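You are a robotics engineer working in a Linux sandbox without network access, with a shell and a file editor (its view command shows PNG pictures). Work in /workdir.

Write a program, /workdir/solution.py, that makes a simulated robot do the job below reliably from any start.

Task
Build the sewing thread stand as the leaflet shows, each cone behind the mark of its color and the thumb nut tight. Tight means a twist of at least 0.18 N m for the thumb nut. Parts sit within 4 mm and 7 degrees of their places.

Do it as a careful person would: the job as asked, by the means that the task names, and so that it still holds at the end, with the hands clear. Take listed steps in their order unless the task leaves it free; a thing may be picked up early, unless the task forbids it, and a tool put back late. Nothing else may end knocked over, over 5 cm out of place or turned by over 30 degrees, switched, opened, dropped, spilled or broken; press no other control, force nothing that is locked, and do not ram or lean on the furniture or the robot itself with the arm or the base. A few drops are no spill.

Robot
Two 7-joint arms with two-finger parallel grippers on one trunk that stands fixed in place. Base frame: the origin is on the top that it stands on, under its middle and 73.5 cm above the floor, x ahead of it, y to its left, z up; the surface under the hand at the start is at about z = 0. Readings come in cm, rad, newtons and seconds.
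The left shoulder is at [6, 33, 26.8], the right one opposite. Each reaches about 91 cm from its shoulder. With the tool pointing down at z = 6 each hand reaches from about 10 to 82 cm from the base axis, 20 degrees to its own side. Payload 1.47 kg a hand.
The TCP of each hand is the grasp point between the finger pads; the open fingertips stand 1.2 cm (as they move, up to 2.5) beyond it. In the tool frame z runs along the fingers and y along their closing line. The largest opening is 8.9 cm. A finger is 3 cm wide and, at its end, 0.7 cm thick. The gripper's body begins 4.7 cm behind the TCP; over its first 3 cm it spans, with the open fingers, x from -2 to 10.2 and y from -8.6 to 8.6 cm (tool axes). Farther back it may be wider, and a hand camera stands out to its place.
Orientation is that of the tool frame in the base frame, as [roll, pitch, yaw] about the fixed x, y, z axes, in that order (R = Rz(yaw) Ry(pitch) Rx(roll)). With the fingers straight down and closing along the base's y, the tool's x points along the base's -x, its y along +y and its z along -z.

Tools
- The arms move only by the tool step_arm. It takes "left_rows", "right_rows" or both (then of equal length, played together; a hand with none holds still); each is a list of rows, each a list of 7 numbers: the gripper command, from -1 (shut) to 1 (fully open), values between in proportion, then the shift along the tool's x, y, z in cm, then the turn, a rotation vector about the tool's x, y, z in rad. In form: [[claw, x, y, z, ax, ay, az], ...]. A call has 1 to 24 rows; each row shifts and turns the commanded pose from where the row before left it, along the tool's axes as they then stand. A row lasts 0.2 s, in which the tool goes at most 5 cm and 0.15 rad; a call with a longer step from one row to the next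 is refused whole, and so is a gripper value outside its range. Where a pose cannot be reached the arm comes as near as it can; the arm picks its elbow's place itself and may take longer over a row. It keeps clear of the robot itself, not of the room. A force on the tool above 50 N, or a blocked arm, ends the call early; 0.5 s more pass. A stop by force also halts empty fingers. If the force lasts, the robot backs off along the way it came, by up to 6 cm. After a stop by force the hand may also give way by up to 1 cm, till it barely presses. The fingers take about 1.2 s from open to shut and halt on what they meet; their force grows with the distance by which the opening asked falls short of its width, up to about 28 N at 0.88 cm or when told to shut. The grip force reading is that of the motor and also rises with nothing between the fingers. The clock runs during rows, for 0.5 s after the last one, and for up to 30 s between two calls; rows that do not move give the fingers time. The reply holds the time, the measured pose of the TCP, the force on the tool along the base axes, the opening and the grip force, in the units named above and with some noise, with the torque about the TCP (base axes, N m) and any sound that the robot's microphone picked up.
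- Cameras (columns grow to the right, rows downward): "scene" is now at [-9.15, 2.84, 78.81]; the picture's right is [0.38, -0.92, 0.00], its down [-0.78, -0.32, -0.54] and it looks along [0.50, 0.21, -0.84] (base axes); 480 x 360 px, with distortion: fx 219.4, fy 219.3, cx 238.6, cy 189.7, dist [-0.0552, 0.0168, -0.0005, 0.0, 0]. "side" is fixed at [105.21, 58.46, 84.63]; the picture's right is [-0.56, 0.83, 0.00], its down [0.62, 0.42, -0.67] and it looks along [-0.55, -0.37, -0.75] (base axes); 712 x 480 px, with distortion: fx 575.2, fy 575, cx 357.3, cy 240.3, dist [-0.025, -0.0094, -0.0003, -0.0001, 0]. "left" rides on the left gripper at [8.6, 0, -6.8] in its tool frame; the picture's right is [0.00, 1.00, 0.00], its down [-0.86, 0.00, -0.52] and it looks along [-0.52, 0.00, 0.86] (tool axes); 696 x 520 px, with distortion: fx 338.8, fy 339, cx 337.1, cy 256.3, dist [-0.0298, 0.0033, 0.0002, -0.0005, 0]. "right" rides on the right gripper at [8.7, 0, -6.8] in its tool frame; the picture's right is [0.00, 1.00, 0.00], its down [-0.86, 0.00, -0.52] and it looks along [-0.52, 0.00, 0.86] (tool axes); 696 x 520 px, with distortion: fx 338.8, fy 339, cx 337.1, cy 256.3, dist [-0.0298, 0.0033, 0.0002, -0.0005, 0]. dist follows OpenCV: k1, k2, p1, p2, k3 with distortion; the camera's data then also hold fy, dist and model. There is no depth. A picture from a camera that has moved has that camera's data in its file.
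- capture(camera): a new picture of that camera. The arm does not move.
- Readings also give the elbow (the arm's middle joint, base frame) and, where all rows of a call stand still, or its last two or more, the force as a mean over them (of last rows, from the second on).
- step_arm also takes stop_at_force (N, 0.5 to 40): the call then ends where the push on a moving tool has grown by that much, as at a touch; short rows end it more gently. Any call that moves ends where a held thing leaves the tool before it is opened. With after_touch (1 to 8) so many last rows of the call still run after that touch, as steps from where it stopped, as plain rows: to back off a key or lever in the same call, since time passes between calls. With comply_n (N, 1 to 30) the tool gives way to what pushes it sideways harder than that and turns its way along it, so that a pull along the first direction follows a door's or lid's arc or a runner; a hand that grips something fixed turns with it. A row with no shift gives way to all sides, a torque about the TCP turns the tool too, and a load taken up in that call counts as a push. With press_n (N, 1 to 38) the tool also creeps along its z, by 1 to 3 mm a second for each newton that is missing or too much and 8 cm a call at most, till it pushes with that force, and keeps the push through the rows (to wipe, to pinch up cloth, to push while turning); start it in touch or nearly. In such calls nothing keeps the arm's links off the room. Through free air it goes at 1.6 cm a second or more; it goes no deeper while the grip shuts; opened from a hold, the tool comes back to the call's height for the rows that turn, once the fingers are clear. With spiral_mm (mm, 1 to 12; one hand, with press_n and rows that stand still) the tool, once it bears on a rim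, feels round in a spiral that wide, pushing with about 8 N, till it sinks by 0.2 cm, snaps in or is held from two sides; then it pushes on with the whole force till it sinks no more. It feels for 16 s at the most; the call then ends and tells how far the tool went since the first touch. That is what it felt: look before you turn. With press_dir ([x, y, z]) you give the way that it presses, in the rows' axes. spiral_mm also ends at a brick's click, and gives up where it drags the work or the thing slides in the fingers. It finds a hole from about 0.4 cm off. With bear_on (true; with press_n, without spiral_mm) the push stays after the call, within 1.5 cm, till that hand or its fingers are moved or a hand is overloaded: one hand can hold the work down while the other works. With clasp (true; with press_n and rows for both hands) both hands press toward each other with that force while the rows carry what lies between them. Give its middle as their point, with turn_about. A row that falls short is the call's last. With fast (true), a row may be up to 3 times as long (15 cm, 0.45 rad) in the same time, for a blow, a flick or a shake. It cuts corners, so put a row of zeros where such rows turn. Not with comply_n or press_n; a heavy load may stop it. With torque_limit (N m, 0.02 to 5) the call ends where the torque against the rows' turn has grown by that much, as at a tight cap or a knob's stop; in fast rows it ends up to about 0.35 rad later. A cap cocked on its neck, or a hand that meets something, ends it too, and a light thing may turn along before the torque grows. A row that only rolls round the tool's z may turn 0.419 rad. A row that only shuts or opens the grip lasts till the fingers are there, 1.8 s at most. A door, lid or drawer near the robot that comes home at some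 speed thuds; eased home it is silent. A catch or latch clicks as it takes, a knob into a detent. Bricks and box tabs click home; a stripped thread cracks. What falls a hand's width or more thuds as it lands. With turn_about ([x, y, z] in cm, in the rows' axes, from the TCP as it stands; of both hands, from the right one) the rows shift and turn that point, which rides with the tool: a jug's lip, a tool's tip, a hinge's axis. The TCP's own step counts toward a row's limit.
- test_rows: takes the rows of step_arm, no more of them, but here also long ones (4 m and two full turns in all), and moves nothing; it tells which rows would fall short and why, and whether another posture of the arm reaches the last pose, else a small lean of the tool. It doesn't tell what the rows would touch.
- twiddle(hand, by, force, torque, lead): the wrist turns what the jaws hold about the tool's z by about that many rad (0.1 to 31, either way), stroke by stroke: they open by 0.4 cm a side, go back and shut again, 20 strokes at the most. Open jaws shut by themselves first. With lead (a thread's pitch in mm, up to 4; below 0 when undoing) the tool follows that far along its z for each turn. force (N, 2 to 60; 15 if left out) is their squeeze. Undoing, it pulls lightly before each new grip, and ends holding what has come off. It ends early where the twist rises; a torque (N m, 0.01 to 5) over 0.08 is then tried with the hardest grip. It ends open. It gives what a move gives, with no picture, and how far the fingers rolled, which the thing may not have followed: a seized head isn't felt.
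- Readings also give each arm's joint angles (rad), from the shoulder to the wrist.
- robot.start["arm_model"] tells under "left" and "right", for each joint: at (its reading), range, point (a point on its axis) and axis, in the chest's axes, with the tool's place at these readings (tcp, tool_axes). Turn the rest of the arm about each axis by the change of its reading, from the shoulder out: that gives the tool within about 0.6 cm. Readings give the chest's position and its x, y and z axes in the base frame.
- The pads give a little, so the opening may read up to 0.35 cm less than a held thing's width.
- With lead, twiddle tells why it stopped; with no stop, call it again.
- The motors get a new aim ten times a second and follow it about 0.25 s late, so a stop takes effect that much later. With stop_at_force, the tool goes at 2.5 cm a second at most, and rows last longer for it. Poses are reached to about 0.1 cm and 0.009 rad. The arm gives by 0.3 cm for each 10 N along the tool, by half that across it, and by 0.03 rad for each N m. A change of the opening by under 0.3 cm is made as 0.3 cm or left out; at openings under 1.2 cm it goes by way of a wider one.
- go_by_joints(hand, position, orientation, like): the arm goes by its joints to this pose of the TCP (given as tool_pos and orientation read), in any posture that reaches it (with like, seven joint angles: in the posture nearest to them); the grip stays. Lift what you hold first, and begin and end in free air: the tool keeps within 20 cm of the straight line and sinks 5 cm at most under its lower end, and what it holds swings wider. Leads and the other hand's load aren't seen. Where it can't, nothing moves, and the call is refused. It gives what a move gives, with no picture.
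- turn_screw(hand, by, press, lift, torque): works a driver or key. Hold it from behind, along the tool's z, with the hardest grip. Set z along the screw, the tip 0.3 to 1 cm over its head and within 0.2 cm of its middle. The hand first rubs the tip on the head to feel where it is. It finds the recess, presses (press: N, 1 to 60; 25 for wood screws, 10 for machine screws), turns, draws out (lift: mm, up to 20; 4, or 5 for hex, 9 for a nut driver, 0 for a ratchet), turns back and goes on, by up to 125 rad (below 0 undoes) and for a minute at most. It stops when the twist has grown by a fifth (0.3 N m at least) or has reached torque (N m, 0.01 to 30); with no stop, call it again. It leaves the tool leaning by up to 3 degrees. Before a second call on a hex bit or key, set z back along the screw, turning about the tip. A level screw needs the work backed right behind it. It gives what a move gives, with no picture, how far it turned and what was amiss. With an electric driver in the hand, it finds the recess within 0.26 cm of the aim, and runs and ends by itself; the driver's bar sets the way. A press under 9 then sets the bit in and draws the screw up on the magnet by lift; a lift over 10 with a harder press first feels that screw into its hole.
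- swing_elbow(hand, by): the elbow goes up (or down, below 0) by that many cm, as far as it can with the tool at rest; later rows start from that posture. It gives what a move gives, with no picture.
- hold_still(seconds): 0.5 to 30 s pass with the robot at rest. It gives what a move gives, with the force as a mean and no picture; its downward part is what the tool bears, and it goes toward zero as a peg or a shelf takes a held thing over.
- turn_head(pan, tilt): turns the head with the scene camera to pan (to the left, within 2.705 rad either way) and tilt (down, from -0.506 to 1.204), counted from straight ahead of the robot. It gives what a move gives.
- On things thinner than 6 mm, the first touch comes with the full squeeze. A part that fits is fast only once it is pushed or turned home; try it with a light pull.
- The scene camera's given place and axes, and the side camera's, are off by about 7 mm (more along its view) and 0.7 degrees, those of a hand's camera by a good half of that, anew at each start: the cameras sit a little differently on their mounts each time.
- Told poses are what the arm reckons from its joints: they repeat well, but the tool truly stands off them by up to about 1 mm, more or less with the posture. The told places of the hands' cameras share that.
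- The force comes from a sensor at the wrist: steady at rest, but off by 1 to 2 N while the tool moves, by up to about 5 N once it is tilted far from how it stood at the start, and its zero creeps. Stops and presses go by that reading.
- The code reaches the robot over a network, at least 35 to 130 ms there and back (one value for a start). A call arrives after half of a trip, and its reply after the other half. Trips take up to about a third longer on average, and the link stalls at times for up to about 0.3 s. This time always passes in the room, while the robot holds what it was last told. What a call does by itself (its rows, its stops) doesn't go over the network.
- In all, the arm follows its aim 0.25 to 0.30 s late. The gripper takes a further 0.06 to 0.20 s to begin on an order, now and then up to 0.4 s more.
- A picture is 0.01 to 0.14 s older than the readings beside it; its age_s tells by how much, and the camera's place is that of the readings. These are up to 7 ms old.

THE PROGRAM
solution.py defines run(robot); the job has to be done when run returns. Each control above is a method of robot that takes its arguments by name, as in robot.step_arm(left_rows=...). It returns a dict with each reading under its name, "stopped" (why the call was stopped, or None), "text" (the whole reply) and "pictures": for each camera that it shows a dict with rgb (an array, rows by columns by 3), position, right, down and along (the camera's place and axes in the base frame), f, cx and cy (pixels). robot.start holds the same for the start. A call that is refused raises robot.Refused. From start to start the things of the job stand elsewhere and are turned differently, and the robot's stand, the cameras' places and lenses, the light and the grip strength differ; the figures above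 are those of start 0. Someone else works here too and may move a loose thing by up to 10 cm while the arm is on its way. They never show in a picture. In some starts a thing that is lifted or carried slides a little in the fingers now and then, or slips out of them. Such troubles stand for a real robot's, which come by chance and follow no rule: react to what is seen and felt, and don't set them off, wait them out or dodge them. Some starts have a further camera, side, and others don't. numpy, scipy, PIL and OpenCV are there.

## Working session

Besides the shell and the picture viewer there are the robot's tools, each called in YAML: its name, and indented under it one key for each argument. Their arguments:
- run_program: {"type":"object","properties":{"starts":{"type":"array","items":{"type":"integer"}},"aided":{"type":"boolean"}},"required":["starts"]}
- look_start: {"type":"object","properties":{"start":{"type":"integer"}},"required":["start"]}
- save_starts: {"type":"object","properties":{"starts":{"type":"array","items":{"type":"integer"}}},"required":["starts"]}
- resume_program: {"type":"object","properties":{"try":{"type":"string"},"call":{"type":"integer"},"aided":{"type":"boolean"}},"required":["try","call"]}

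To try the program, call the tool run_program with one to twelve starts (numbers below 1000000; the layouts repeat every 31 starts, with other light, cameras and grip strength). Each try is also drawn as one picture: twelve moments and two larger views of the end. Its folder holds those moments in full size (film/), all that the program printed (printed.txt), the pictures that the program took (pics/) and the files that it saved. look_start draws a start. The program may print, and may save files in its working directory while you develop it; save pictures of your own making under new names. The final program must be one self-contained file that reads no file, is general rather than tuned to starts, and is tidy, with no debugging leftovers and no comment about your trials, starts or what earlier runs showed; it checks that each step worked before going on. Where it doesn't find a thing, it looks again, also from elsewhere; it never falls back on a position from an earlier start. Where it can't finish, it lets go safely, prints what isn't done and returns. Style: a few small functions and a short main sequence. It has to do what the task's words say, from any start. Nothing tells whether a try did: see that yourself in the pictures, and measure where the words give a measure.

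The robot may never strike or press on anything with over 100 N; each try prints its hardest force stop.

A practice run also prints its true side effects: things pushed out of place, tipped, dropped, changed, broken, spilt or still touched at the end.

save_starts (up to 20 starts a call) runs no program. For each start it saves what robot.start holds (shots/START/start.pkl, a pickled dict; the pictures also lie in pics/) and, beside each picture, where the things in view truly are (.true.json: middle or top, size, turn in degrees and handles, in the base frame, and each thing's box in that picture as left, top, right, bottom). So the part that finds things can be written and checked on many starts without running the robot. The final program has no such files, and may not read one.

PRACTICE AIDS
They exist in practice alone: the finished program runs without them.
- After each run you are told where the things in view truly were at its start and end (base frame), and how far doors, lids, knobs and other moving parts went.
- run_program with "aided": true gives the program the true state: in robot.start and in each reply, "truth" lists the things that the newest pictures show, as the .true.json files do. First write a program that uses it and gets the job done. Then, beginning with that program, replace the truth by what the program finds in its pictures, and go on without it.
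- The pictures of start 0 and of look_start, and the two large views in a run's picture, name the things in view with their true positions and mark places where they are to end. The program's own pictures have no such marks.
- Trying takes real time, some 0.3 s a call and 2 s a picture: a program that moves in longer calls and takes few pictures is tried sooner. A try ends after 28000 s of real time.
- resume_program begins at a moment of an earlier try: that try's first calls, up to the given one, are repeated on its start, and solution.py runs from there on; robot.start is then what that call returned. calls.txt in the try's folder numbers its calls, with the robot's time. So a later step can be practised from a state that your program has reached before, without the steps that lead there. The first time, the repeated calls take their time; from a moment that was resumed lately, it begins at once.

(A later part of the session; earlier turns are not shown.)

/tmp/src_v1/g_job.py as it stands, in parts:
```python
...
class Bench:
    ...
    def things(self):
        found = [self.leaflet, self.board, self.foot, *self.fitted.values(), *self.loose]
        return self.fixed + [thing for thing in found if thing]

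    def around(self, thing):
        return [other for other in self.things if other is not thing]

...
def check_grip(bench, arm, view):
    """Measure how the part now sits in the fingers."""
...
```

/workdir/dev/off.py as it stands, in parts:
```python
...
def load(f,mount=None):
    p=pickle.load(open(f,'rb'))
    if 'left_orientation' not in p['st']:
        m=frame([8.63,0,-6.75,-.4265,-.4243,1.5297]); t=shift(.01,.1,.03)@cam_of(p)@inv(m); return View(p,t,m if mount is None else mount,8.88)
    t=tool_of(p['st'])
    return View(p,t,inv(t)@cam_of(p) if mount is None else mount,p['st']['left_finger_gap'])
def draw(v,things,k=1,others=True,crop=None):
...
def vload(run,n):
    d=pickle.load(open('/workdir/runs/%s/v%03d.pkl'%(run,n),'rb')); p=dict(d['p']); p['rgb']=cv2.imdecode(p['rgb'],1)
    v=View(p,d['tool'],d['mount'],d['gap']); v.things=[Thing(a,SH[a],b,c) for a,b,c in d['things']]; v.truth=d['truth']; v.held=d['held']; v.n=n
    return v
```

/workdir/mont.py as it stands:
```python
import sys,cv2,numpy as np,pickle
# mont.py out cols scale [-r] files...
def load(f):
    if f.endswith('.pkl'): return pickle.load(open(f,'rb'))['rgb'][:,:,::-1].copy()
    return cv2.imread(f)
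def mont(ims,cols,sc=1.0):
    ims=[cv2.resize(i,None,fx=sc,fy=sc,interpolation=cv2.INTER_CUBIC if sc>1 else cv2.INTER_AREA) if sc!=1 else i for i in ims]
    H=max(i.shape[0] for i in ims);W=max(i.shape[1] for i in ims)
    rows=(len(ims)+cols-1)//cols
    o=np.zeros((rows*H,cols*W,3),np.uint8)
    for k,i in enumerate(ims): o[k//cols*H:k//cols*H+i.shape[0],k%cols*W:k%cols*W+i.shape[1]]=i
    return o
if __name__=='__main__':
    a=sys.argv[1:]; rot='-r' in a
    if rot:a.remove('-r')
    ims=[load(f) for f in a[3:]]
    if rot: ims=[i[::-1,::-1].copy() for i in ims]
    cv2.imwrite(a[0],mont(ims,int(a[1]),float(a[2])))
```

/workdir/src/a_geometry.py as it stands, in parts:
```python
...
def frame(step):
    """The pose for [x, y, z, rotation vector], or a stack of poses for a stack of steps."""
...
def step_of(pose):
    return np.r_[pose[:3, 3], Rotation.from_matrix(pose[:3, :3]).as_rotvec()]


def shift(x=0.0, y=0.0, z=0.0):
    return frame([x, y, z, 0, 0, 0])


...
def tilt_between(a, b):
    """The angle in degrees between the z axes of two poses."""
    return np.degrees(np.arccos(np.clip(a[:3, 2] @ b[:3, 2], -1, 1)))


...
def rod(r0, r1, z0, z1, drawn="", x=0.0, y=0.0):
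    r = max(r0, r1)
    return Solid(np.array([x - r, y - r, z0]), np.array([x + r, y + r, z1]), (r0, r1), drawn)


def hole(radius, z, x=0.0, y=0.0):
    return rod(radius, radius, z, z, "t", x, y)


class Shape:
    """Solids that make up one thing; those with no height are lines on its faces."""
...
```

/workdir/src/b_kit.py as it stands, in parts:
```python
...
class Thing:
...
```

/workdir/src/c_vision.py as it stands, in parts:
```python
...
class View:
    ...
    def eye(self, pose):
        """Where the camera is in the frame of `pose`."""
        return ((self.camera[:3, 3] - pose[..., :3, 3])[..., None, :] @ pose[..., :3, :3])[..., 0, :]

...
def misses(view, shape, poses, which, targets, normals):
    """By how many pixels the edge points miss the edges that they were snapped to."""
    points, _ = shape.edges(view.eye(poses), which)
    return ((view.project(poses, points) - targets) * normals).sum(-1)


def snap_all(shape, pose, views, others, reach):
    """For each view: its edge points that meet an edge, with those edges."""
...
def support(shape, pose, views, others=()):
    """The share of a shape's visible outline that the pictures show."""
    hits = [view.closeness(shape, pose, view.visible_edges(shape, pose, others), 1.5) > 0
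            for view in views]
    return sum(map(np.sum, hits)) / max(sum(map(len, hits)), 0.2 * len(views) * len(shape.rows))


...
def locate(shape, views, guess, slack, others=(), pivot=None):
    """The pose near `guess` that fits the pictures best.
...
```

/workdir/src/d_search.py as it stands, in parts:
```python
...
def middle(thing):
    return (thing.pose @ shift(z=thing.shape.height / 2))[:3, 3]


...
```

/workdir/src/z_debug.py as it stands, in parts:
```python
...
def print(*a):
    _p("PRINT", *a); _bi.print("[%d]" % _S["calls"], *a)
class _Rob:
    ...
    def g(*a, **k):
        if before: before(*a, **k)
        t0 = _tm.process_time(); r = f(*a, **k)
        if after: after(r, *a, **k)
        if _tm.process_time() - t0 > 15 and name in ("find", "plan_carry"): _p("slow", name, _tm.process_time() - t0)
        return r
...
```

View /workdir/pics/v.png

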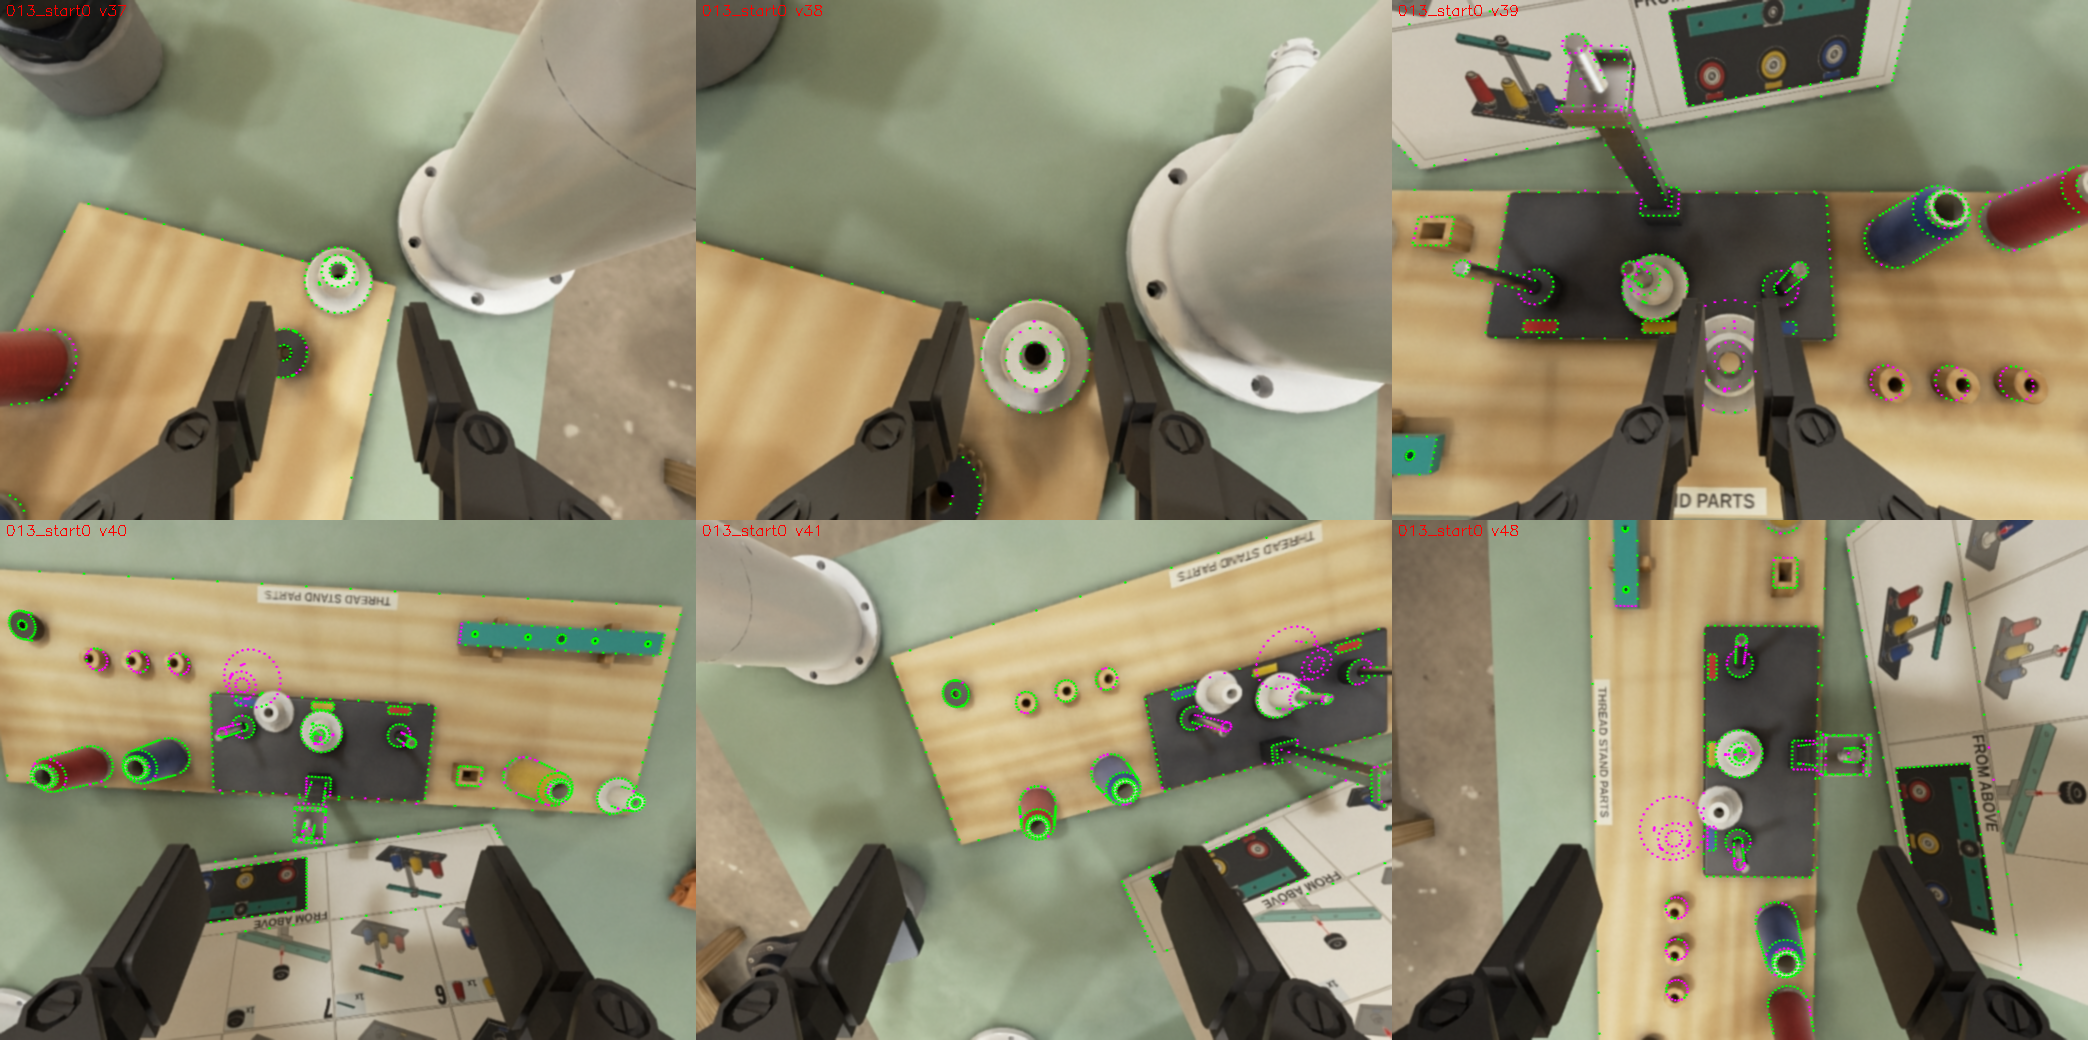

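```bash
cd /workdir && cp -r src src_013 && cat > dev/t7.py <<'E'
# in-hand fit on all logged held views
exec(open('/workdir/dev/off.py').read())
import types
KEY={'cone':'mini'}
def err(t,v):
    T=[x for x in v.truth if KEY.get(t.name,t.name) in x['name']]
    if not T: return None
    x=min(T,key=lambda x:norm(middle(t)-x['centre'])); return np.r_[(middle(t)-x['centre'])*10,tilt_between(t.pose,np.eye(4)),x['tilt']]
def held_views(pat):
    for d in sorted(glob.glob('/workdir/runs/'+pat)):
        for f in sorted(glob.glob(d+'/v*.pkl')):
            D=pickle.load(open(f,'rb'))
            if isinstance(D,dict) and D.get('held') and D['truth']: yield os.path.basename(d),int(f[-7:-4]),D
if __name__=='__main__':
  for run,n,D in held_views(sys.argv[1]):
    v=vload(run,n); t=v.things[v.held]; e0=err(t,v)
    if e0 is None: continue
    arm=types.SimpleNamespace(held=t,pose=v.tool,gap=D['gap']); arm.hold=lambda th,ih:setattr(th,'pose',v.tool@ih)
    b=types.SimpleNamespace(arm=arm,around=lambda x:[o for o in v.things if o is not x]); p0=t.pose; t0=time.time()
    try: check_grip(b,v)
    except Setback as e: print(e)
    e1=err(t,v)
    if norm(e0[:3])>2.2 or norm(e1[:3])>2.2 or abs(e1[3]-e1[4])>2.5: print(run,n,t.name,'gap',D['gap'],'before',e0,'after',e1,'sup %.2f'%support(t.shape,t.pose,[v],b.around(t)),'%.1fs'%(time.time()-t0),flush=True)
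E
OMP_NUM_THREADS=1 python dev/t7.py '01[23]_*'
```

```text
012_start0 34 holder gap 2.41 before [-2.36 -2.07 -0.16  0.3   0.  ] after [-0.67 -1.01  1.75  0.44  0.  ] sup 0.83 0.1s
012_start0 50 cone gap 3.8 before [ 0.11 -0.48  2.16  0.21  1.  ] after [ 0.5  -0.41  1.92  0.41  1.  ] sup 0.81 0.1s
012_start0 54 cone gap 3.8 before [ 0.23 -0.79  2.32  0.18  0.  ] after [ 0.15 -0.9   1.76  0.31  0.  ] sup 0.92 0.1s
012_start0 62 guide gap 2.2 before [-0.02  0.19  2.56  8.27  6.  ] after [0.01 0.25 1.21 6.01 6.  ] sup 0.92 0.1s
012_start0 63 guide gap 2.2 before [-0.18  0.9   2.38 26.26 24.  ] after [-0.24  0.35  0.4  23.77 24.  ] sup 0.89 0.1s
012_start0 64 guide gap 2.2 before [-0.13  0.39  2.41 15.43 13.  ] after [ 0.09 -0.2  -0.24 12.32 13.  ] sup 0.92 0.1s
012_start0 67 guide gap 2.2 before [-0.46 -0.22  2.41 17.09 15.  ] after [-0.51 -0.23  1.32 15.03 15.  ] sup 0.89 0.1s
012_start0 68 guide gap 2.2 before [ 0.56 -0.93  2.09  0.34  3.  ] after [ 0.22 -0.88  0.92  2.56  3.  ] sup 0.94 0.1s
012_start0 69 guide gap 2.2 before [-0.4  -0.52  2.25  9.04  7.  ] after [-0.35 -0.55  1.1   6.8   7.  ] sup 0.89 0.1s
012_start0 70 guide gap 2.2 before [-0.14 -0.44  2.31  6.92  5.  ] after [-0.08 -0.5   0.94  4.74  5.  ] sup 0.89 0.1s
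012_start0 71 guide gap 2.2 before [-0.38 -0.3   2.83  6.    4.  ] after [-0.47 -0.35  1.73  4.02  4.  ] sup 0.91 0.1s
012_start0 72 guide gap 2.2 before [0.25 0.19 2.87 9.55 7.  ] after [ 0.3  -0.07  0.73  6.88  7.  ] sup 0.91 0.1s
012_start0 73 guide gap 2.2 before [ 0.23  1.45  5.65 25.83 19.  ] after [ 0.4  -0.52  1.02 18.69 19.  ] sup 0.89 0.1s
012_start0 74 guide gap 2.2 before [-0.37  0.13  5.72 12.42  5.  ] after [-0.32  0.04  0.2   5.47  5.  ] sup 0.86 0.1s
012_start0 75 guide gap 2.2 before [-0.48 -0.62  5.54 14.6   8.  ] after [-0.16 -0.59 -0.11  7.49  8.  ] sup 0.89 0.1s
012_start0 76 guide gap 2.2 before [ 0.11 -0.5   5.53 11.05  4.  ] after [-0.02 -0.7   0.85  4.72  4.  ] sup 0.86 0.1s
012_start0 77 guide gap 2.2 before [-0.91 -0.27  5.53 17.   10.  ] after [-0.76 -0.33  0.91 10.8  10.  ] sup 0.86 0.1s
012_start0 78 guide gap 2.2 before [ 0.81 -0.72  5.91  0.3   7.  ] after [-0.43 -0.7   1.34  6.6   7.  ] sup 0.86 0.1s
012_start0 79 guide gap 2.2 before [ 0.04 -0.38  5.57  9.59  3.  ] after [ 0.09 -0.68  0.47  3.1   3.  ] sup 0.89 0.1s
012_start0 80 guide gap 2.2 before [-0.06  0.59  5.14  1.79  5.  ] after [-0.2  -0.3   0.4   4.59  5.  ] sup 0.86 0.1s
012_start0 81 guide gap 2.2 before [-0.31 -0.57  5.93  7.64  1.  ] after [-0.63 -0.57  0.25  0.6   1.  ] sup 0.91 0.1s
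012_start0 82 guide gap 2.2 before [-0.4  -0.37  5.44  9.7   3.  ] after [-0.4  -0.24 -0.45  2.54  3.  ] sup 0.92 0.1s
012_start0 83 guide gap 2.2 before [-0.37  1.1   5.9  22.42 15.  ] after [-0.37 -0.65  0.97 15.23 15.  ] sup 0.89 0.1s
012_start0 84 guide gap 2.2 before [ 0.16 -0.04  5.82 12.62  6.  ] after [ 0.25 -0.62 -0.14  5.16  6.  ] sup 0.94 0.1s
012_start0 85 guide gap 2.2 before [-1.04 -0.36  5.74 15.71  9.  ] after [-0.49 -0.34 -0.28  8.39  9.  ] sup 0.92 0.1s
012_start0 86 guide gap 2.2 before [ 0.   -0.62  6.02  8.1   1.  ] after [-0.08 -0.89 -0.21  0.7   1.  ] sup 0.91 0.1s
012_start0 87 guide gap 2.2 before [-0.58 -0.12  5.69 12.11  5.  ] after [-0.81 -0.16  0.91  5.86  5.  ] sup 0.84 0.1s
012_start0 88 guide gap 2.2 before [ 0.71 -0.05  5.74  0.43  7.  ] after [-0.5  -0.01  1.04  6.75  7.  ] sup 0.86 0.1s
012_start0 89 guide gap 2.2 before [ 0.27 -0.09  6.    6.58  0.  ] after [ 0.26 -0.61  0.73  0.11  0.  ] sup 0.91 0.1s
012_start0 90 guide gap 2.2 before [-0.16  0.39  5.88  6.7   0.  ] after [-0.27 -0.08  0.93  0.26  0.  ] sup 0.86 0.1s
012_start0 91 guide gap 2.2 before [0.21 0.33 8.58 6.7  5.  ] after [0.39 0.32 0.97 4.36 5.  ] sup 0.95 0.1s
012_start0 92 guide gap 2.2 before [-0.42  0.32  9.2   9.27  2.  ] after [-0.41 -0.3   1.25  2.05  2.  ] sup 0.83 0.1s
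012_start0 93 guide gap 2.2 before [-0.71  2.24  8.29 24.17 13.  ] after [-0.25 -0.51  0.65 12.71 13.  ] sup 0.83 0.1s
012_start0 94 guide gap 2.2 before [-0.38  0.55  8.8  15.01  4.  ] after [-0.05 -0.11  0.37  3.78  4.  ] sup 0.93 0.1s
the guide is not seen in the hand
012_start0 95 guide gap 0.0 before [-14.    21.63 249.94   8.87   0.  ] after [-14.    21.63 249.94   8.87   0.  ] sup 0.00 0.1s
the guide is not seen in the hand
012_start0 96 guide gap 0.0 before [-232.6    12.97  240.75   17.07    0.  ] after [-232.6    12.97  240.75   17.07    0.  ] sup 0.05 0.1s
the guide is not seen in the hand
012_start0 97 guide gap 0.0 before [-281.31 -116.36  190.77    0.31    0.  ] after [-281.31 -116.36  190.77    0.31    0.  ] sup 0.05 0.1s
012_start4 47 cone gap 3.76 before [-0.35  2.3  -1.21 13.31 14.  ] after [-0.39  1.89 -0.8  13.15 14.  ] sup 0.74 0.1s
012_start4 48 cone gap 3.76 before [-1.2   2.35 -0.82  5.35  6.  ] after [-0.53  0.73  1.09  5.83  6.  ] sup 0.85 0.1s
012_start4 49 cone gap 3.76 before [-1.91 -0.25 -1.12  5.4   6.  ] after [-0.19 -0.24  0.79  5.89  6.  ] sup 0.86 0.1s
012_start4 51 cone gap 3.76 before [ 0.43  2.68 -0.61  0.08  1.  ] after [-0.13  0.76  1.02  0.71  1.  ] sup 0.87 0.1s
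012_start6 50 cone gap 3.72 before [ 0.48 -2.28  6.78  1.08  1.  ] after [ 0.52 -0.2   0.61  0.81  1.  ] sup 0.94 0.1s
012_start6 51 cone gap 3.72 before [-0.59 -1.52  7.27  1.96  4.  ] after [-0.02 -0.02  0.97  4.03  4.  ] sup 0.92 0.1s
012_start6 52 cone gap 3.72 before [-1.19 -0.06  7.43  3.74  6.  ] after [0.17 0.08 1.21 6.06 6.  ] sup 0.81 0.1s
012_start6 53 cone gap 3.72 before [0.   1.54 7.69 1.22 3.  ] after [0.36 0.09 1.47 3.64 3.  ] sup 0.76 0.1s
012_start6 54 cone gap 3.72 before [ 0.52  3.75  6.08 17.47 16.  ] after [-0.12 -0.06  0.91 15.72 16.  ] sup 0.79 0.1s
012_start6 55 cone gap 3.72 before [-0.35  2.55  7.18  5.78  4.  ] after [0.33 0.48 1.13 3.28 4.  ] sup 0.86 0.1s
the cone is not seen in the hand
012_start6 56 cone gap 0.0 before [-56.18 -41.63 197.57   4.35   1.  ] after [-56.18 -41.63 197.57   4.35   1.  ] sup 0.00 0.1s
the cone is not seen in the hand
012_start6 57 cone gap 0.0 before [ 55.45 121.99  81.67   0.79   1.  ] after [ 55.45 121.99  81.67   0.79   1.  ] sup 0.00 0.1s
012_start7 56 cone gap 3.72 before [0.52 1.2  1.99 4.76 4.  ] after [0.57 1.09 1.41 4.69 4.  ] sup 0.94 0.1s
012_start7 57 cone gap 3.72 before [ 0.13 -0.39  2.31  4.07  4.  ] after [ 0.06 -0.45  1.74  4.    4.  ] sup 0.88 0.1s
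012_start7 60 cone gap 3.72 before [ 0.38 -1.14  2.13  2.63  3.  ] after [ 0.31 -1.03  1.66  2.52  3.  ] sup 0.86 0.1s
012_start7 63 cone gap 3.72 before [ 0.75 -0.04  2.23  3.84  4.  ] after [ 0.73 -0.15  1.71  3.93  4.  ] sup 0.84 0.1s
012_start7 64 cone gap 3.72 before [-0.25 -0.75  2.55  0.29  0.  ] after [-0.28 -0.6   2.04  0.3   0.  ] sup 0.93 0.1s
012_start7 65 cone gap 3.72 before [-0.27  0.9   2.01  1.09  1.  ] after [-0.28  0.85  1.58  1.07  1.  ] sup 0.88 0.1s
012_start7 67 cone gap 3.72 before [1.1  0.19 2.28 1.66 1.  ] after [1.05 0.13 1.75 1.63 1.  ] sup 0.87 0.1s
012_start7 68 cone gap 3.72 before [ 0.39 -1.2   2.64  0.37  0.  ] after [ 0.32 -1.03  2.15  0.5   0.  ] sup 0.85 0.1s
012_start7 73 cone gap 3.72 before [ 0.21 -0.92  2.44  6.37  7.  ] after [ 0.19 -0.97  1.85  6.45  7.  ] sup 0.86 0.1s
012_start7 75 cone gap 3.72 before [0.17 0.7  2.16 2.4  2.  ] after [0.26 0.57 1.73 2.38 2.  ] sup 0.91 0.1s
012_start7 76 cone gap 3.72 before [0.41 0.89 2.47 6.64 6.  ] after [0.54 0.73 2.07 6.61 6.  ] sup 0.86 0.1s
012_start7 78 cone gap 3.72 before [ 0.23 -0.9   2.27  2.    2.  ] after [ 0.07 -0.76  1.86  2.01  2.  ] sup 0.83 0.1s
012_start7 79 cone gap 3.72 before [ 0.36 -0.45  2.17 14.22 14.  ] after [ 0.25 -0.47  1.74 14.31 14.  ] sup 0.84 0.1s
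012_start7 80 cone gap 3.72 before [-0.25 -0.74  2.17  5.79  6.  ] after [-0.38 -0.66  1.72  5.84  6.  ] sup 0.89 0.1s
012_start7 81 cone gap 3.72 before [ 0.44 -0.    2.67  6.88  7.  ] after [ 0.27 -0.11  2.26  6.8   7.  ] sup 0.86 0.1s
012_start7 84 cone gap 3.72 before [-0.44 -1.24  2.56  0.22  0.  ] after [-0.48 -0.99  2.1   0.07  0.  ] sup 0.89 0.1s
012_start7 102 nut gap 2.72 before [0.09 1.09 0.14 0.19 3.  ] after [0.02 1.05 0.27 0.21 3.  ] sup 0.92 0.1s
012_start7 119 nut gap 2.72 before [ 0.57  0.08  1.2  42.57 41.  ] after [ 0.84  0.04  0.62 43.88 41.  ] sup 0.81 0.1s
013_start0 39 holder gap 1.89 before [ 0.3  -4.91 20.21  0.67  2.  ] after [ 0.28 -2.31 14.83  2.84  2.  ] sup 0.55 0.1s
013_start11 43 spindle gap 0.8 before [ 3.2   3.27 -1.39  0.82  4.  ] after [ 0.5  -0.06  0.87  4.8   4.  ] sup 0.67 0.1s
013_start11 51 holder gap 2.4 before [-0.49  0.67 -1.5   0.42  3.  ] after [-0.45  1.94 -1.5   0.71  3.  ] sup 0.83 0.1s
013_start11 79 cone gap 3.6 before [-0.62 -0.17 15.35  0.8   1.  ] after [-0.33 -0.49  0.33  0.77  1.  ] sup 0.96 0.1s
013_start11 94 guide gap 2.21 before [-0.63 -0.37  2.26  1.07  2.  ] after [-1.01 -0.34  0.74  1.81  2.  ] sup 0.86 0.1s
013_start4 74 nut gap 2.76 before [0.89 0.61 0.24 0.09 2.  ] after [-2.41 -2.72 -1.81  0.29  2.  ] sup 0.86 0.1s
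013_start4 75 nut gap 2.72 before [-3.03 -2.37 -1.72  0.41  2.  ] after [-3.02 -2.38 -1.71  0.39  2.  ] sup 0.97 0.1s
013_start4 76 nut gap 2.72 before [-2.64 -2.24 -1.8   0.33  2.  ] after [-2.64 -2.24 -1.79  0.31  2.  ] sup 0.97 0.1s
013_start4 77 nut gap 2.72 before [-3.   -2.98 -1.39  0.31  2.  ] after [-3.   -2.99 -1.39  0.28  2.  ] sup 0.94 0.1s
013_start4 78 nut gap 2.72 before [-2.34 -2.59 -2.03  0.27  2.  ] after [-2.33 -2.61 -2.04  0.28  2.  ] sup 0.97 0.1s
013_start4 79 nut gap 2.72 before [-2.48 -2.16 -1.6   0.33  2.  ] after [-2.47 -2.18 -1.6   0.33  2.  ] sup 1.00 0.1s
013_start4 80 nut gap 2.72 before [-2.46 -2.64 -1.83  0.23  2.  ] after [-2.45 -2.65 -1.83  0.23  2.  ] sup 0.95 0.1s
013_start4 81 nut gap 2.72 before [-3.21 -2.21 -1.6   0.34  1.  ] after [-3.2  -2.21 -1.61  0.34  1.  ] sup 0.97 0.1s
013_start4 82 nut gap 2.72 before [-2.55 -2.44 -1.77  0.61  1.  ] after [-2.55 -2.45 -1.78  0.57  1.  ] sup 0.97 0.1s
013_start4 83 nut gap 2.72 before [-3.3  -2.19 -1.81  0.37  2.  ] after [-3.3  -2.2  -1.81  0.39  2.  ] sup 0.95 0.1s
013_start4 84 nut gap 2.72 before [-2.33 -2.17 -1.66  0.25  1.  ] after [-2.32 -2.18 -1.66  0.29  1.  ] sup 0.97 0.1s
013_start6 61 nut gap 2.79 before [ 0.58 -0.55 -0.36  0.79  2.  ] after [-1.97  0.99 -0.91  0.76  2.  ] sup 0.93 0.1s
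```

```bash
cd /workdir && cat > dev/z.py <<'E'
# z.py run:n:name[:r] ... zoomed crops at the true place (raw above, model below)
exec(open('/workdir/dev/off.py').read())
ims=[]
for s in sys.argv[1:]:
    run,n,name,*r=s.split(':'); r=int(r[0]) if r else 110
    v=vload(run,int(n)); t=min([t for t in v.things if t.name==name],key=lambda t:norm(middle(t)-v.tool[:3,3]))
    others=[x for x in v.things if x is not t]
    T=[x for x in v.truth if {'cone':'mini'}.get(name,name) in x['name']]
    if T:
        x=min(T,key=lambda x:norm(middle(t)-x['centre'])); t.pose=shift(*(x['centre']-middle(t)))@t.pose
    print(s,support(t.shape,t.pose,[v],others),step_of(t.pose))
    ims.append(np.vstack([cv2.resize(draw(v,th,6,crop=(middle(t),r)),(500,500),interpolation=cv2.INTER_AREA) for th in ([],[t])]))
cv2.imwrite('/workdir/pics/z.png',np.hstack(ims))
E
grep -h "nut" runs/013_start{4,6,7,16}/log.txt | grep -v find | cut -c1-150 | grep -E "sight|grip|TAKE" | head -60; python dev/z.py 013_start4:73:nut:65 013_start4:74:nut:65 013_start6:61:nut:65 013_start6:59:nut:45
```

```text
[411 766s] TAKE left nut  [16.39 16.94  1.06] tilt 2 lean -20 head -59
[416 778s]   sight v72 nut True sup 1.00 moved [ 1.15 -1.04 -0.64 -0.08 -0.33  0.  ] err(mm) [ 0.3 -1.2  0.9] tilt 2.1/0
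[419 784s]   sight v73 nut True sup 0.94 moved [-0.17  0.03 -0.25 -0.03 -0.08 -0.  ] err(mm) [ 0.3 -1.1  0.6] tilt 2.0/0
[500 878s]   sight v85 nut True sup 0.92 moved [ 0.03  0.71  0.32 -1.3   0.77  0.  ] err(mm) [-0.4 -0.6 -1.3] tilt 1.1/0
[504 884s]   sight v86 nut True sup 0.96 moved [ 0.31  0.99  0.1  -0.19 -0.01  0.  ] err(mm) [-0.9  0.1 -1.2] tilt 0.2/0
[507 890s]   sight v87 nut True sup 0.85 moved [ 0.1   0.9   0.3  -0.24 -0.05  0.  ] err(mm) [-1.5  0.8 -0.9] tilt 0.4/0
[515 1060s]   sight v88 nut True sup 0.90 moved [-0.2  -0.73 -7.93  0.11 -0.25 -0.  ] err(mm) [-1.1  0.1 -1.8] tilt 0.5/0
[366 686s] TAKE left nut  [18.03 22.01  0.89] tilt 2 lean -20 head -29
[371 701s]   sight v59 nut True sup 0.96 moved [ 0.59  0.05  0.02 -0.04  0.28 -0.  ] err(mm) [ 0.7 -0.2 -0.1] tilt 1.7/0
[374 707s]   sight v60 nut True sup 0.83 moved [ 0.2   0.12 -0.01 -0.19  0.22 -0.  ] err(mm) [ 0.9 -0.2 -0.1] tilt 1.5/0
[388 733s]   sight v62 nut True sup 1.00 moved [ 0.08 -1.36  0.02  1.39 -1.16 -0.  ] err(mm) [-0.2 -0.3 -0.2] tilt 2.1/1
[392 739s]   sight v63 nut True sup 0.96 moved [-0.29 -0.07  0.29  0.14  0.06 -0.  ] err(mm) [-0.2 -0.2  0.1] tilt 0.7/1
[395 745s]   sight v64 nut True sup 0.94 moved [ 0.3   0.42  0.03 -0.11  0.06 -0.  ] err(mm) [0.3 0.1 0.1] tilt 0.7/1
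[403 904s]   sight v65 nut True sup 0.94 moved [ 0.23 -0.62 -6.62 -0.01  0.1   0.  ] err(mm) [ 0.2 -0.7  0.5] tilt 0.7/1
[396 726s] TAKE left nut  [18.02 22.01  0.95] tilt 2 lean -20 head -45
[401 738s]   sight v71 nut True sup 1.00 moved [ 1.2  -0.49 -0.18 -0.04 -0.04 -0.  ] err(mm) [ 0.5 -1.1  0.4] tilt 1.5/0
[404 744s]   sight v72 nut True sup 0.96 moved [-0.36  0.4   0.13 -0.01 -0.13 -0.  ] err(mm) [ 0.5 -0.5  0.5] tilt 1.7/0
[420 772s]   sight v74 nut True sup 0.96 moved [ 0.13  0.3  -0.2  -1.13 -0.38 -0.  ] err(mm) [1.1 0.1 0.6] tilt 1.3/0
[424 778s]   sight v75 nut True sup 0.96 moved [-1.29  0.28 -0.22 -0.21 -0.17  0.  ] err(mm) [-0.  -0.5  0.4] tilt 0.3/0
[427 784s]   sight v76 nut True sup 0.87 moved [ 0.21 -0.91  0.18  0.17  0.05 -0.  ] err(mm) [ 0.6 -1.2  0.6] tilt 0.2/0
[435 955s]   sight v77 nut True sup 0.92 moved [ 0.23  0.42 -5.69 -0.35 -0.2  -0.  ] err(mm) [ 0.6 -0.6  1.9] tilt 0.5/0
[360 661s] TAKE left nut  [19.6  18.9   0.87] tilt 1 lean -20 head -45
[365 674s]   sight v62 nut True sup 0.98 moved [ 0.76  0.22 -0.1   0.09 -0.13 -0.  ] err(mm) [ 0.6 -0.3 -0.4] tilt 0.9/0
[368 679s]   sight v63 nut True sup 0.96 moved [-0.83  0.01  0.36 -0.02 -0.18 -0.  ] err(mm) [-0.   0.3 -0. ] tilt 1.1/0
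[386 709s]   sight v65 nut True sup 0.96 moved [ 0.1  -0.57 -0.03  0.14 -0.03 -0.  ] err(mm) [-0.1 -0.9  0.2] tilt 0.4/0
[390 715s]   sight v66 nut True sup 0.92 moved [-1.16  0.23 -0.16  0.02  0.02  0.  ] err(mm) [0.5 0.1 0.1] tilt 0.2/0
[393 722s]   sight v67 nut True sup 0.87 moved [-0.61  0.14  0.04 -0.06 -0.01 -0.  ] err(mm) [0.8 0.7 0.1] tilt 0.2/0
[401 890s]   sight v68 nut True sup 0.92 moved [ 0.75 -0.15 -6.29  0.18 -0.06 -0.  ] err(mm) [0.4 0.  0.8] tilt 0.1/0
013_start4:73:nut:65 0.9038461538461539 [16.33 16.91  0.9   0.03 -0.02 -1.05]
013_start4:74:nut:65 0.7631578947368421 [49.6   1.4  19.9  -0.   -0.    0.79]
013_start6:61:nut:65 0.9473684210526315 [43.5  27.09 19.6  -0.01 -0.01 -0.52]
013_start6:59:nut:45 0.9230769230769231 [18.03 22.01  0.9   0.02 -0.03 -0.52]
```

View /workdir/pics/z.png

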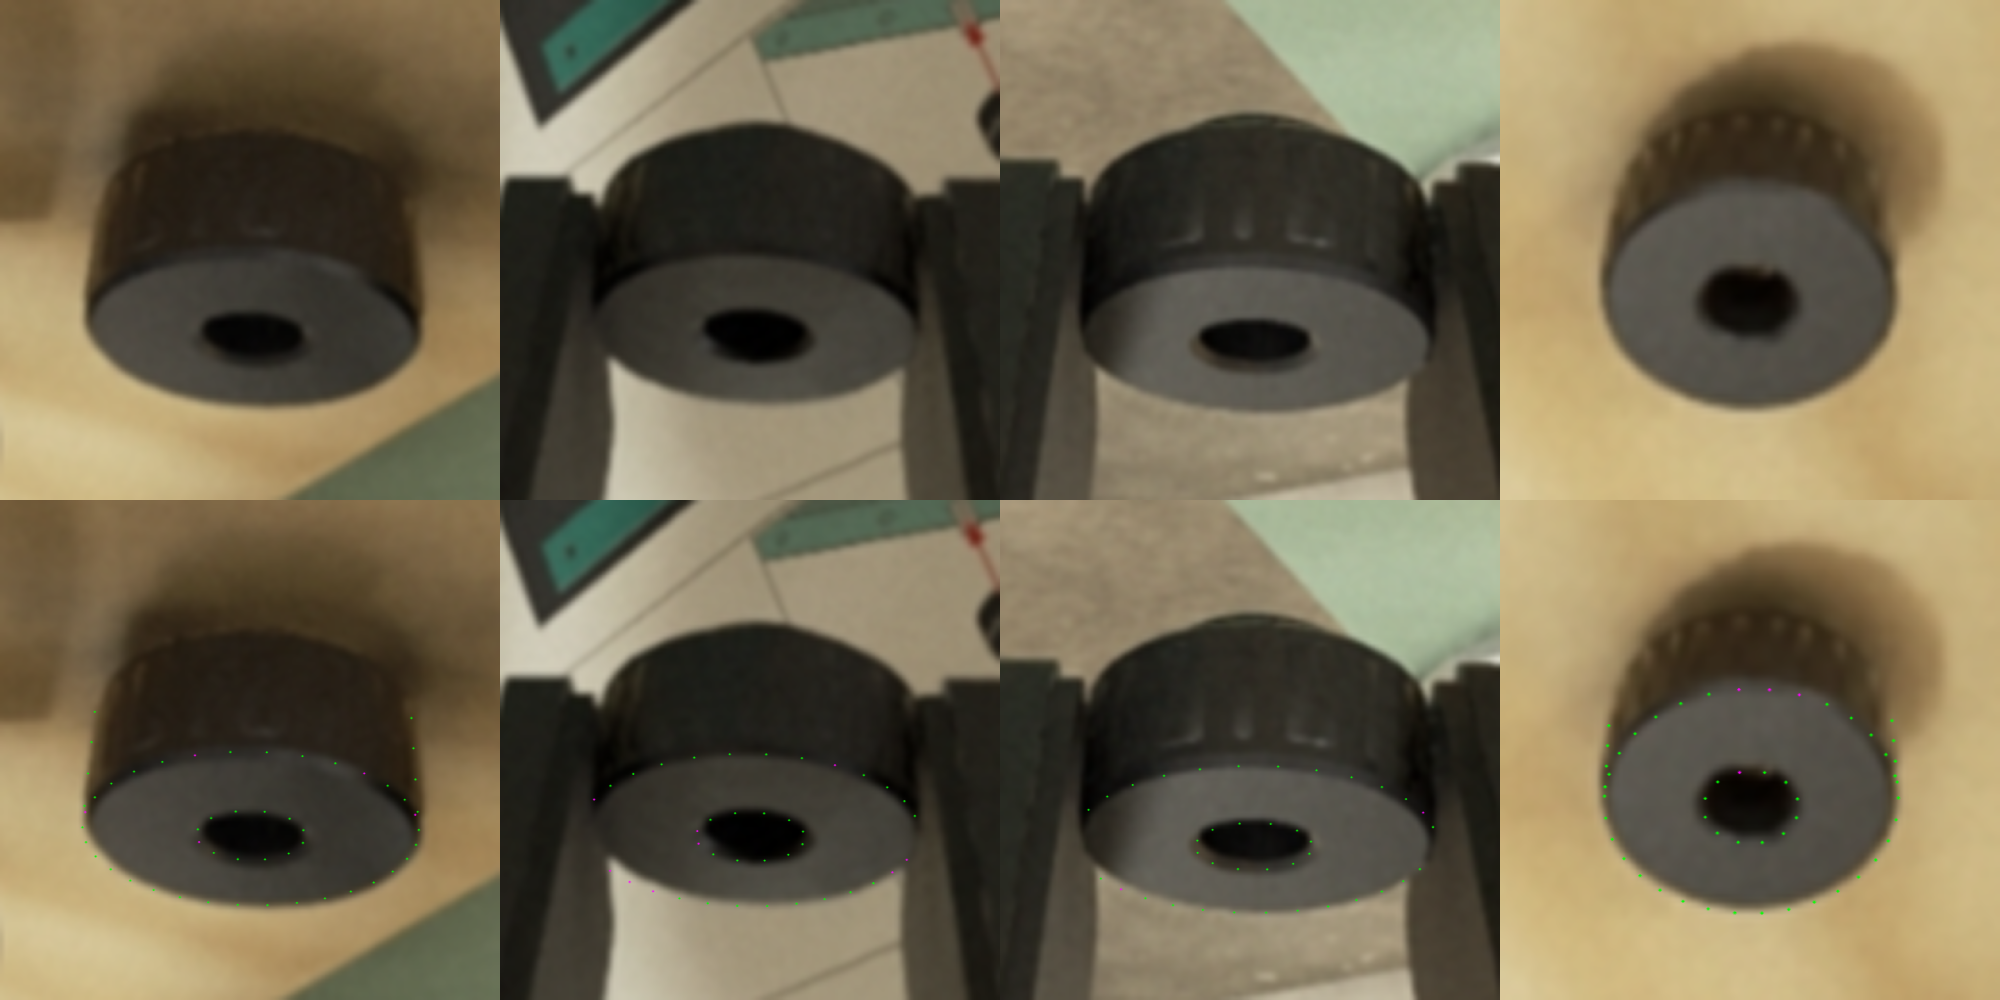

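```bash
cd /workdir && cat dev/dims2.py; python - <<'E'
import json,glob
for f in glob.glob('/workdir/shots/0/pics/*scene*.true.json')[:1]:
    d=json.load(open(f)); 
    for t in (d if isinstance(d,list) else d.get('things',d)): print({k:v for k,v in t.items() if k!='box'})
E
```

```text
exec(open('/workdir/dev/off.py').read())
import re
_sp=spread; REC=[];IDX=[None]
def spread(c):
    if IDX[0] is None: return _sp(c)
    if IDX[0]>=len(REC): REC.append(int(c))
    IDX[0]+=1; return _sp(REC[IDX[0]-1])
def build(fn,p):
    IDX[0]=0; s=fn(**p); IDX[0]=None; return s
def groups(name,runs):
    G=[]
    for run in runs:
        L=open('runs/%s/log.txt'%run).read().split('\n')
        for i,l in enumerate(L):
            if 'TAKE left '+name in l:
                ns=[int(m.group(1)) for x in L[i+1:i+3] for m in [re.search(r'sight v(\d+) \w+ True',x)] if m]
                if len(ns)==2:
                    V=[vload(run,n) for n in ns]; v=V[1]
                    t=min([t for t in v.things if t.name==name],key=lambda t:norm(middle(t)-v.tool[:3,3]))
                    tr=min([x for x in v.truth if {'cone':'mini'}.get(name,name) in x['name']],key=lambda x:norm(middle(t)-x['centre']))
                    if tr['tilt']>1: continue
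                    G.append((V,shift(*t.pose[:2,3],tr['foot_top_z'][0])@(turn(z=np.degrees(step_of(t.pose)[5])) if not KINDS[name].round else np.eye(4)),[x for x in v.things if x is not t]))
    return G
def fitdims(name,fn,p0,runs):
    G=groups(name,runs); REC.clear(); keys=list(p0); n=len(keys); sh=build(fn,p0); v0=np.array([p0[k] for k in keys])
    W=np.array([.1,.1,.02,.003,.003,0 if KINDS[name].round else .01])
    poses=[locate(sh,V,p,W,O) for V,p,O in G]; x=np.zeros(n+6*len(G))
    for i,((V,p,O),q) in enumerate(zip(G,poses)): x[n+6*i:n+6*i+6]=step_of(inv(p)@q)/(W+1e-9)*(W>0)
    def un(x): return build(fn,dict(zip(keys,v0+x[:n]))),[g[1]@frame(x[n+6*i:n+6*i+6]*W) for i,g in enumerate(G)]
    for reach in (5,4,3,2,2):
        sh,P=un(x); M=[snap_all(sh,p,g[0],g[2],reach) for p,g in zip(P,G)]
        def res(x):
            sh,P=un(x); return np.hstack([x[:n]*3,x[n:]*.7]+[misses(v,sh,p,*k) for p,g,ms in zip(P,G,M) for v,k in zip(g[0],ms) if len(k[0])])
        x=least_squares(res,x,loss='cauchy',f_scale=reach/3,max_nfev=5).x
    sh,P=un(x); r=res(x)[len(x):]
    print(name,len(G),{k:round(float(a),3) for k,a in zip(keys,v0+x[:n])},'med %.2f'%np.median(abs(r)),'sup',[round(float(support(sh,p,g[0],g[2])),2) for p,g in zip(P,G)])
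runs=['012_start%d'%s for s in (7,0,4,6)]
def cone(br,r1,r2,sz,nr,nz,tr,tz,hr): return Shape(rod(br,br,0,.5,"b"),rod(r1,r2,.5,sz,"st"),rod(r2-.01,nr,sz,nz),rod(nr,tr,nz,tz,"bt"),hole(hr,tz))
def holder(fr,fz,r1,r2,tz,hr): return Shape(rod(fr,fr,0,fz,"t"),rod(r1,r1,fz,1.8,"s"),rod(r1,r2,1.8,tz,"ts"),hole(hr,tz))
def spin(r,tz): return Shape(rod(r,r,0,tz,"bts"))
def mast(a,b,L,W,z0,fz,lz,lw,sr,sz): return Shape(box(a,b,0,z0,"bs"),box(L,W,z0,fz,"b"),box(L,W-2*lw,fz,fz,"t"),*[box(L,lw,fz,lz,"t",y=y*(W-lw)/2) for y in(-1,1)],rod(sr,sr,fz,sz,"ts"))
if sys.argv[1]=='c': fitdims('cone',cone,dict(br=2.14,r1=2.16,r2=1.69,sz=6.3,nr=1.2,nz=6.7,tr=1.15,tz=7.2,hr=.87),runs)
else:
    fitdims('holder',holder,dict(fr=2.21,fz=.35,r1=1.23,r2=.96,tz=3.2,hr=.47),runs)
    fitdims('spindle',spin,dict(r=.4,tz=7.92),runs)
    fitdims('mast',mast,dict(a=1.58,b=1.,L=2.4,W=2.86,z0=13,fz=13.5,lz=13.9,lw=.26,sr=.39,sz=15.42),runs)
{'name': 'thread stand foot', 'centre': [50.0, 10.6, 2.7], 'size': [25.0, 11.3, 3.6], 'yaw': -180.0, 'tilt': 0, 'foot_top_z': [0.9, 4.5]}
{'name': 'mast', 'centre': [67.0, 8.5, 8.7], 'size': [2.4, 2.9, 15.5], 'yaw': -180.0, 'tilt': 0, 'foot_top_z': [0.9, 16.4]}
{'name': 'spindle', 'centre': [34.0, 19.0, 4.9], 'size': [0.8, 0.8, 8.0], 'yaw': -180.0, 'tilt': 0, 'foot_top_z': [0.9, 8.9]}
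{'name': 'cone holder', 'centre': [85.4, 6.7, 2.5], 'size': [4.4, 4.4, 3.2], 'yaw': 123.0, 'tilt': 0, 'foot_top_z': [0.9, 4.1]}
{'name': 'red mini cone', 'centre': [22.9, 7.1, 4.5], 'size': [4.4, 4.4, 7.1], 'yaw': 104.0, 'tilt': 0, 'foot_top_z': [0.9, 8.0]}
{'name': 'spindle', 'centre': [29.5, 19.0, 4.9], 'size': [0.8, 0.8, 8.0], 'yaw': -180.0, 'tilt': 0, 'foot_top_z': [0.9, 8.9]}
{'name': 'cone holder', 'centre': [52.4, 32.2, 1.6], 'size': [4.4, 4.4, 3.2], 'yaw': 78.0, 'tilt': 0, 'foot_top_z': [0.0, 3.2]}
{'name': 'yellow mini cone', 'centre': [74.0, 8.5, 4.5], 'size': [4.4, 4.4, 7.1], 'yaw': -180.0, 'tilt': 0, 'foot_top_z': [0.9, 8.0]}
{'name': 'spindle', 'centre': [25.0, 19.0, 4.9], 'size': [0.8, 0.8, 8.0], 'yaw': -180.0, 'tilt': 0, 'foot_top_z': [0.9, 8.9]}
{'name': 'cone holder', 'centre': [12.7, 23.9, 2.5], 'size': [4.4, 4.4, 3.2], 'yaw': -177.0, 'tilt': 0, 'foot_top_z': [0.9, 4.1]}
{'name': 'blue mini cone', 'centre': [32.2, 8.5, 4.5], 'size': [4.4, 4.4, 7.1], 'yaw': -180.0, 'tilt': 0, 'foot_top_z': [0.9, 8.0]}
{'name': 'guide arm', 'centre': [74.5, 23.5, 2.5], 'size': [21.0, 2.2, 0.8], 'yaw': -180.0, 'tilt': 0, 'foot_top_z': [2.1, 2.9]}
{'name': 'thumb nut', 'centre': [18.0, 22.0, 1.7], 'size': [2.8, 2.8, 1.6], 'yaw': -180.0, 'tilt': 0, 'foot_top_z': [0.9, 2.5]}
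{'name': 'thread stand leaflet', 'centre': [53.1, -11.6, 13.3], 'size': [42.0, 19.3, 26.5], 'yaw': -168.0, 'tilt': 0, 'foot_top_z': [0.0, 26.5]}
{'name': 'thread stand parts board', 'centre': [50.0, 16.0, 1.6], 'size': [76.0, 23.5, 3.1], 'yaw': -180.0, 'tilt': 0, 'foot_top_z': [0.0, 3.1]}
```

```bash
cd /workdir && cat > dev/dims3.py <<'E'
exec(open('/workdir/dev/off.py').read())
import re
_sp=spread; REC=[];IDX=[None]
def spread(c):
    if IDX[0] is None: return _sp(c)
    if IDX[0]>=len(REC): REC.append(int(c))
    IDX[0]+=1; return _sp(REC[IDX[0]-1])
def build(fn,p):
    IDX[0]=0; s=fn(**p); IDX[0]=None; return s
def groups(name,runs,most=3):
    G=[]
    for run in runs:
        seen=0
        for l in open('runs/%s/log.txt'%run):
            m=re.search(r'sight v(\d+) %s True'%name,l) or (re.search(r'grip v(\d+) ',l) if seen else None)
            if 'TAKE' in l: seen=name in l; k=0
            if not m: continue
            if 'grip' in l:
                k+=1
                if k>1: continue
            v=vload(run,int(m.group(1))); t=min([t for t in v.things if t.name==name],key=lambda t:norm(middle(t)-v.tool[:3,3]))
            tr=min([x for x in v.truth if {'cone':'mini'}.get(name,name) in x['name']],key=lambda x:norm(middle(t)-x['centre']))
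            if tr['tilt']>2: continue
            G.append(([v],shift(*tr['centre'])@shift(z=-tr['size'][2]/2 if not tr['tilt'] else -t.shape.height/2),[x for x in v.things if x is not t]))
    return G
def fitdims(name,fn,p0,runs):
    G=groups(name,runs); REC.clear(); keys=list(p0); n=len(keys); sh=build(fn,p0); v0=np.array([p0[k] for k in keys])
    W=np.array([.07,.07,.05,.015,.015,0])
    poses=[locate(sh,V,p,W,O) for V,p,O in G]; x=np.zeros(n+6*len(G))
    for i,((V,p,O),q) in enumerate(zip(G,poses)): x[n+6*i:n+6*i+6]=step_of(inv(p)@q)/(W+1e-9)*(W>0)
    def un(x): return build(fn,dict(zip(keys,v0+x[:n]))),[g[1]@frame(x[n+6*i:n+6*i+6]*W) for i,g in enumerate(G)]
    for reach in (5,4,3,2,2):
        sh,P=un(x); M=[snap_all(sh,p,g[0],g[2],reach) for p,g in zip(P,G)]
        def res(x):
            sh,P=un(x); return np.hstack([x[:n]*3,x[n:]*1.0]+[misses(v,sh,p,*k) for p,g,ms in zip(P,G,M) for v,k in zip(g[0],ms) if len(k[0])])
        x=least_squares(res,x,loss='cauchy',f_scale=reach/3,max_nfev=5).x
    sh,P=un(x); r=res(x)[len(x):]
    print(name,len(G),{k:round(float(a),3) for k,a in zip(keys,v0+x[:n])},'med %.2f'%np.median(abs(r)),'sup',[round(float(support(sh,p,g[0],g[2])),2) for p,g in zip(P,G)])
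    print('mean off',(x[n:].reshape(-1,6)*W).mean(0))
    ims=[cv2.resize(draw(g[0][0],[Thing(name,sh,p)],6,crop=((p@shift(z=sh.height/2))[:3,3],int(sh.bounds.high.max()*42))),(400,400),interpolation=cv2.INTER_AREA) for p,g in zip(P,G)][:15]
    cv2.imwrite('pics/z.png',np.vstack([np.hstack(ims[i:i+5]) for i in range(0,len(ims)-4,5)]))
def nut(hub,hz,r0,r1,sz,tr,tz,hr): return Shape(rod(hub,hub,0,hz,"b"),rod(r0,r1,hz,sz,"bs"),rod(r1,tr,sz,tz,"t"),hole(hr,tz),spacing=.25)
fitdims('nut',nut,dict(hub=1.0,hz=.4,r0=1.39,r1=1.39,sz=1.5,tr=1.35,tz=1.6,hr=.45),['013_start%d'%s for s in (4,6,7,11,16)])
E
OMP_NUM_THREADS=1 python dev/dims3.py
```

```text
nut 35 {'hub': 1.03, 'hz': 0.455, 'r0': 1.392, 'r1': 1.132, 'sz': -0.649, 'tr': 1.354, 'tz': 1.607, 'hr': 0.48} med 0.32 sup [0.94, 0.82, 0.76, 0.73, 0.81, 0.84, 0.85, 0.9, 0.81, 0.83, 0.93, 0.93, 0.89, 0.91, 0.95, 0.85, 0.9, 0.86, 0.97, 0.93, 0.94, 0.97, 0.82, 0.84, 0.87, 0.86, 0.87, 0.92, 0.97, 0.85, 0.71, 0.89, 0.89, 0.83, 0.91]
mean off [-0.01 -0.01  0.   -0.   -0.    0.  ]
```

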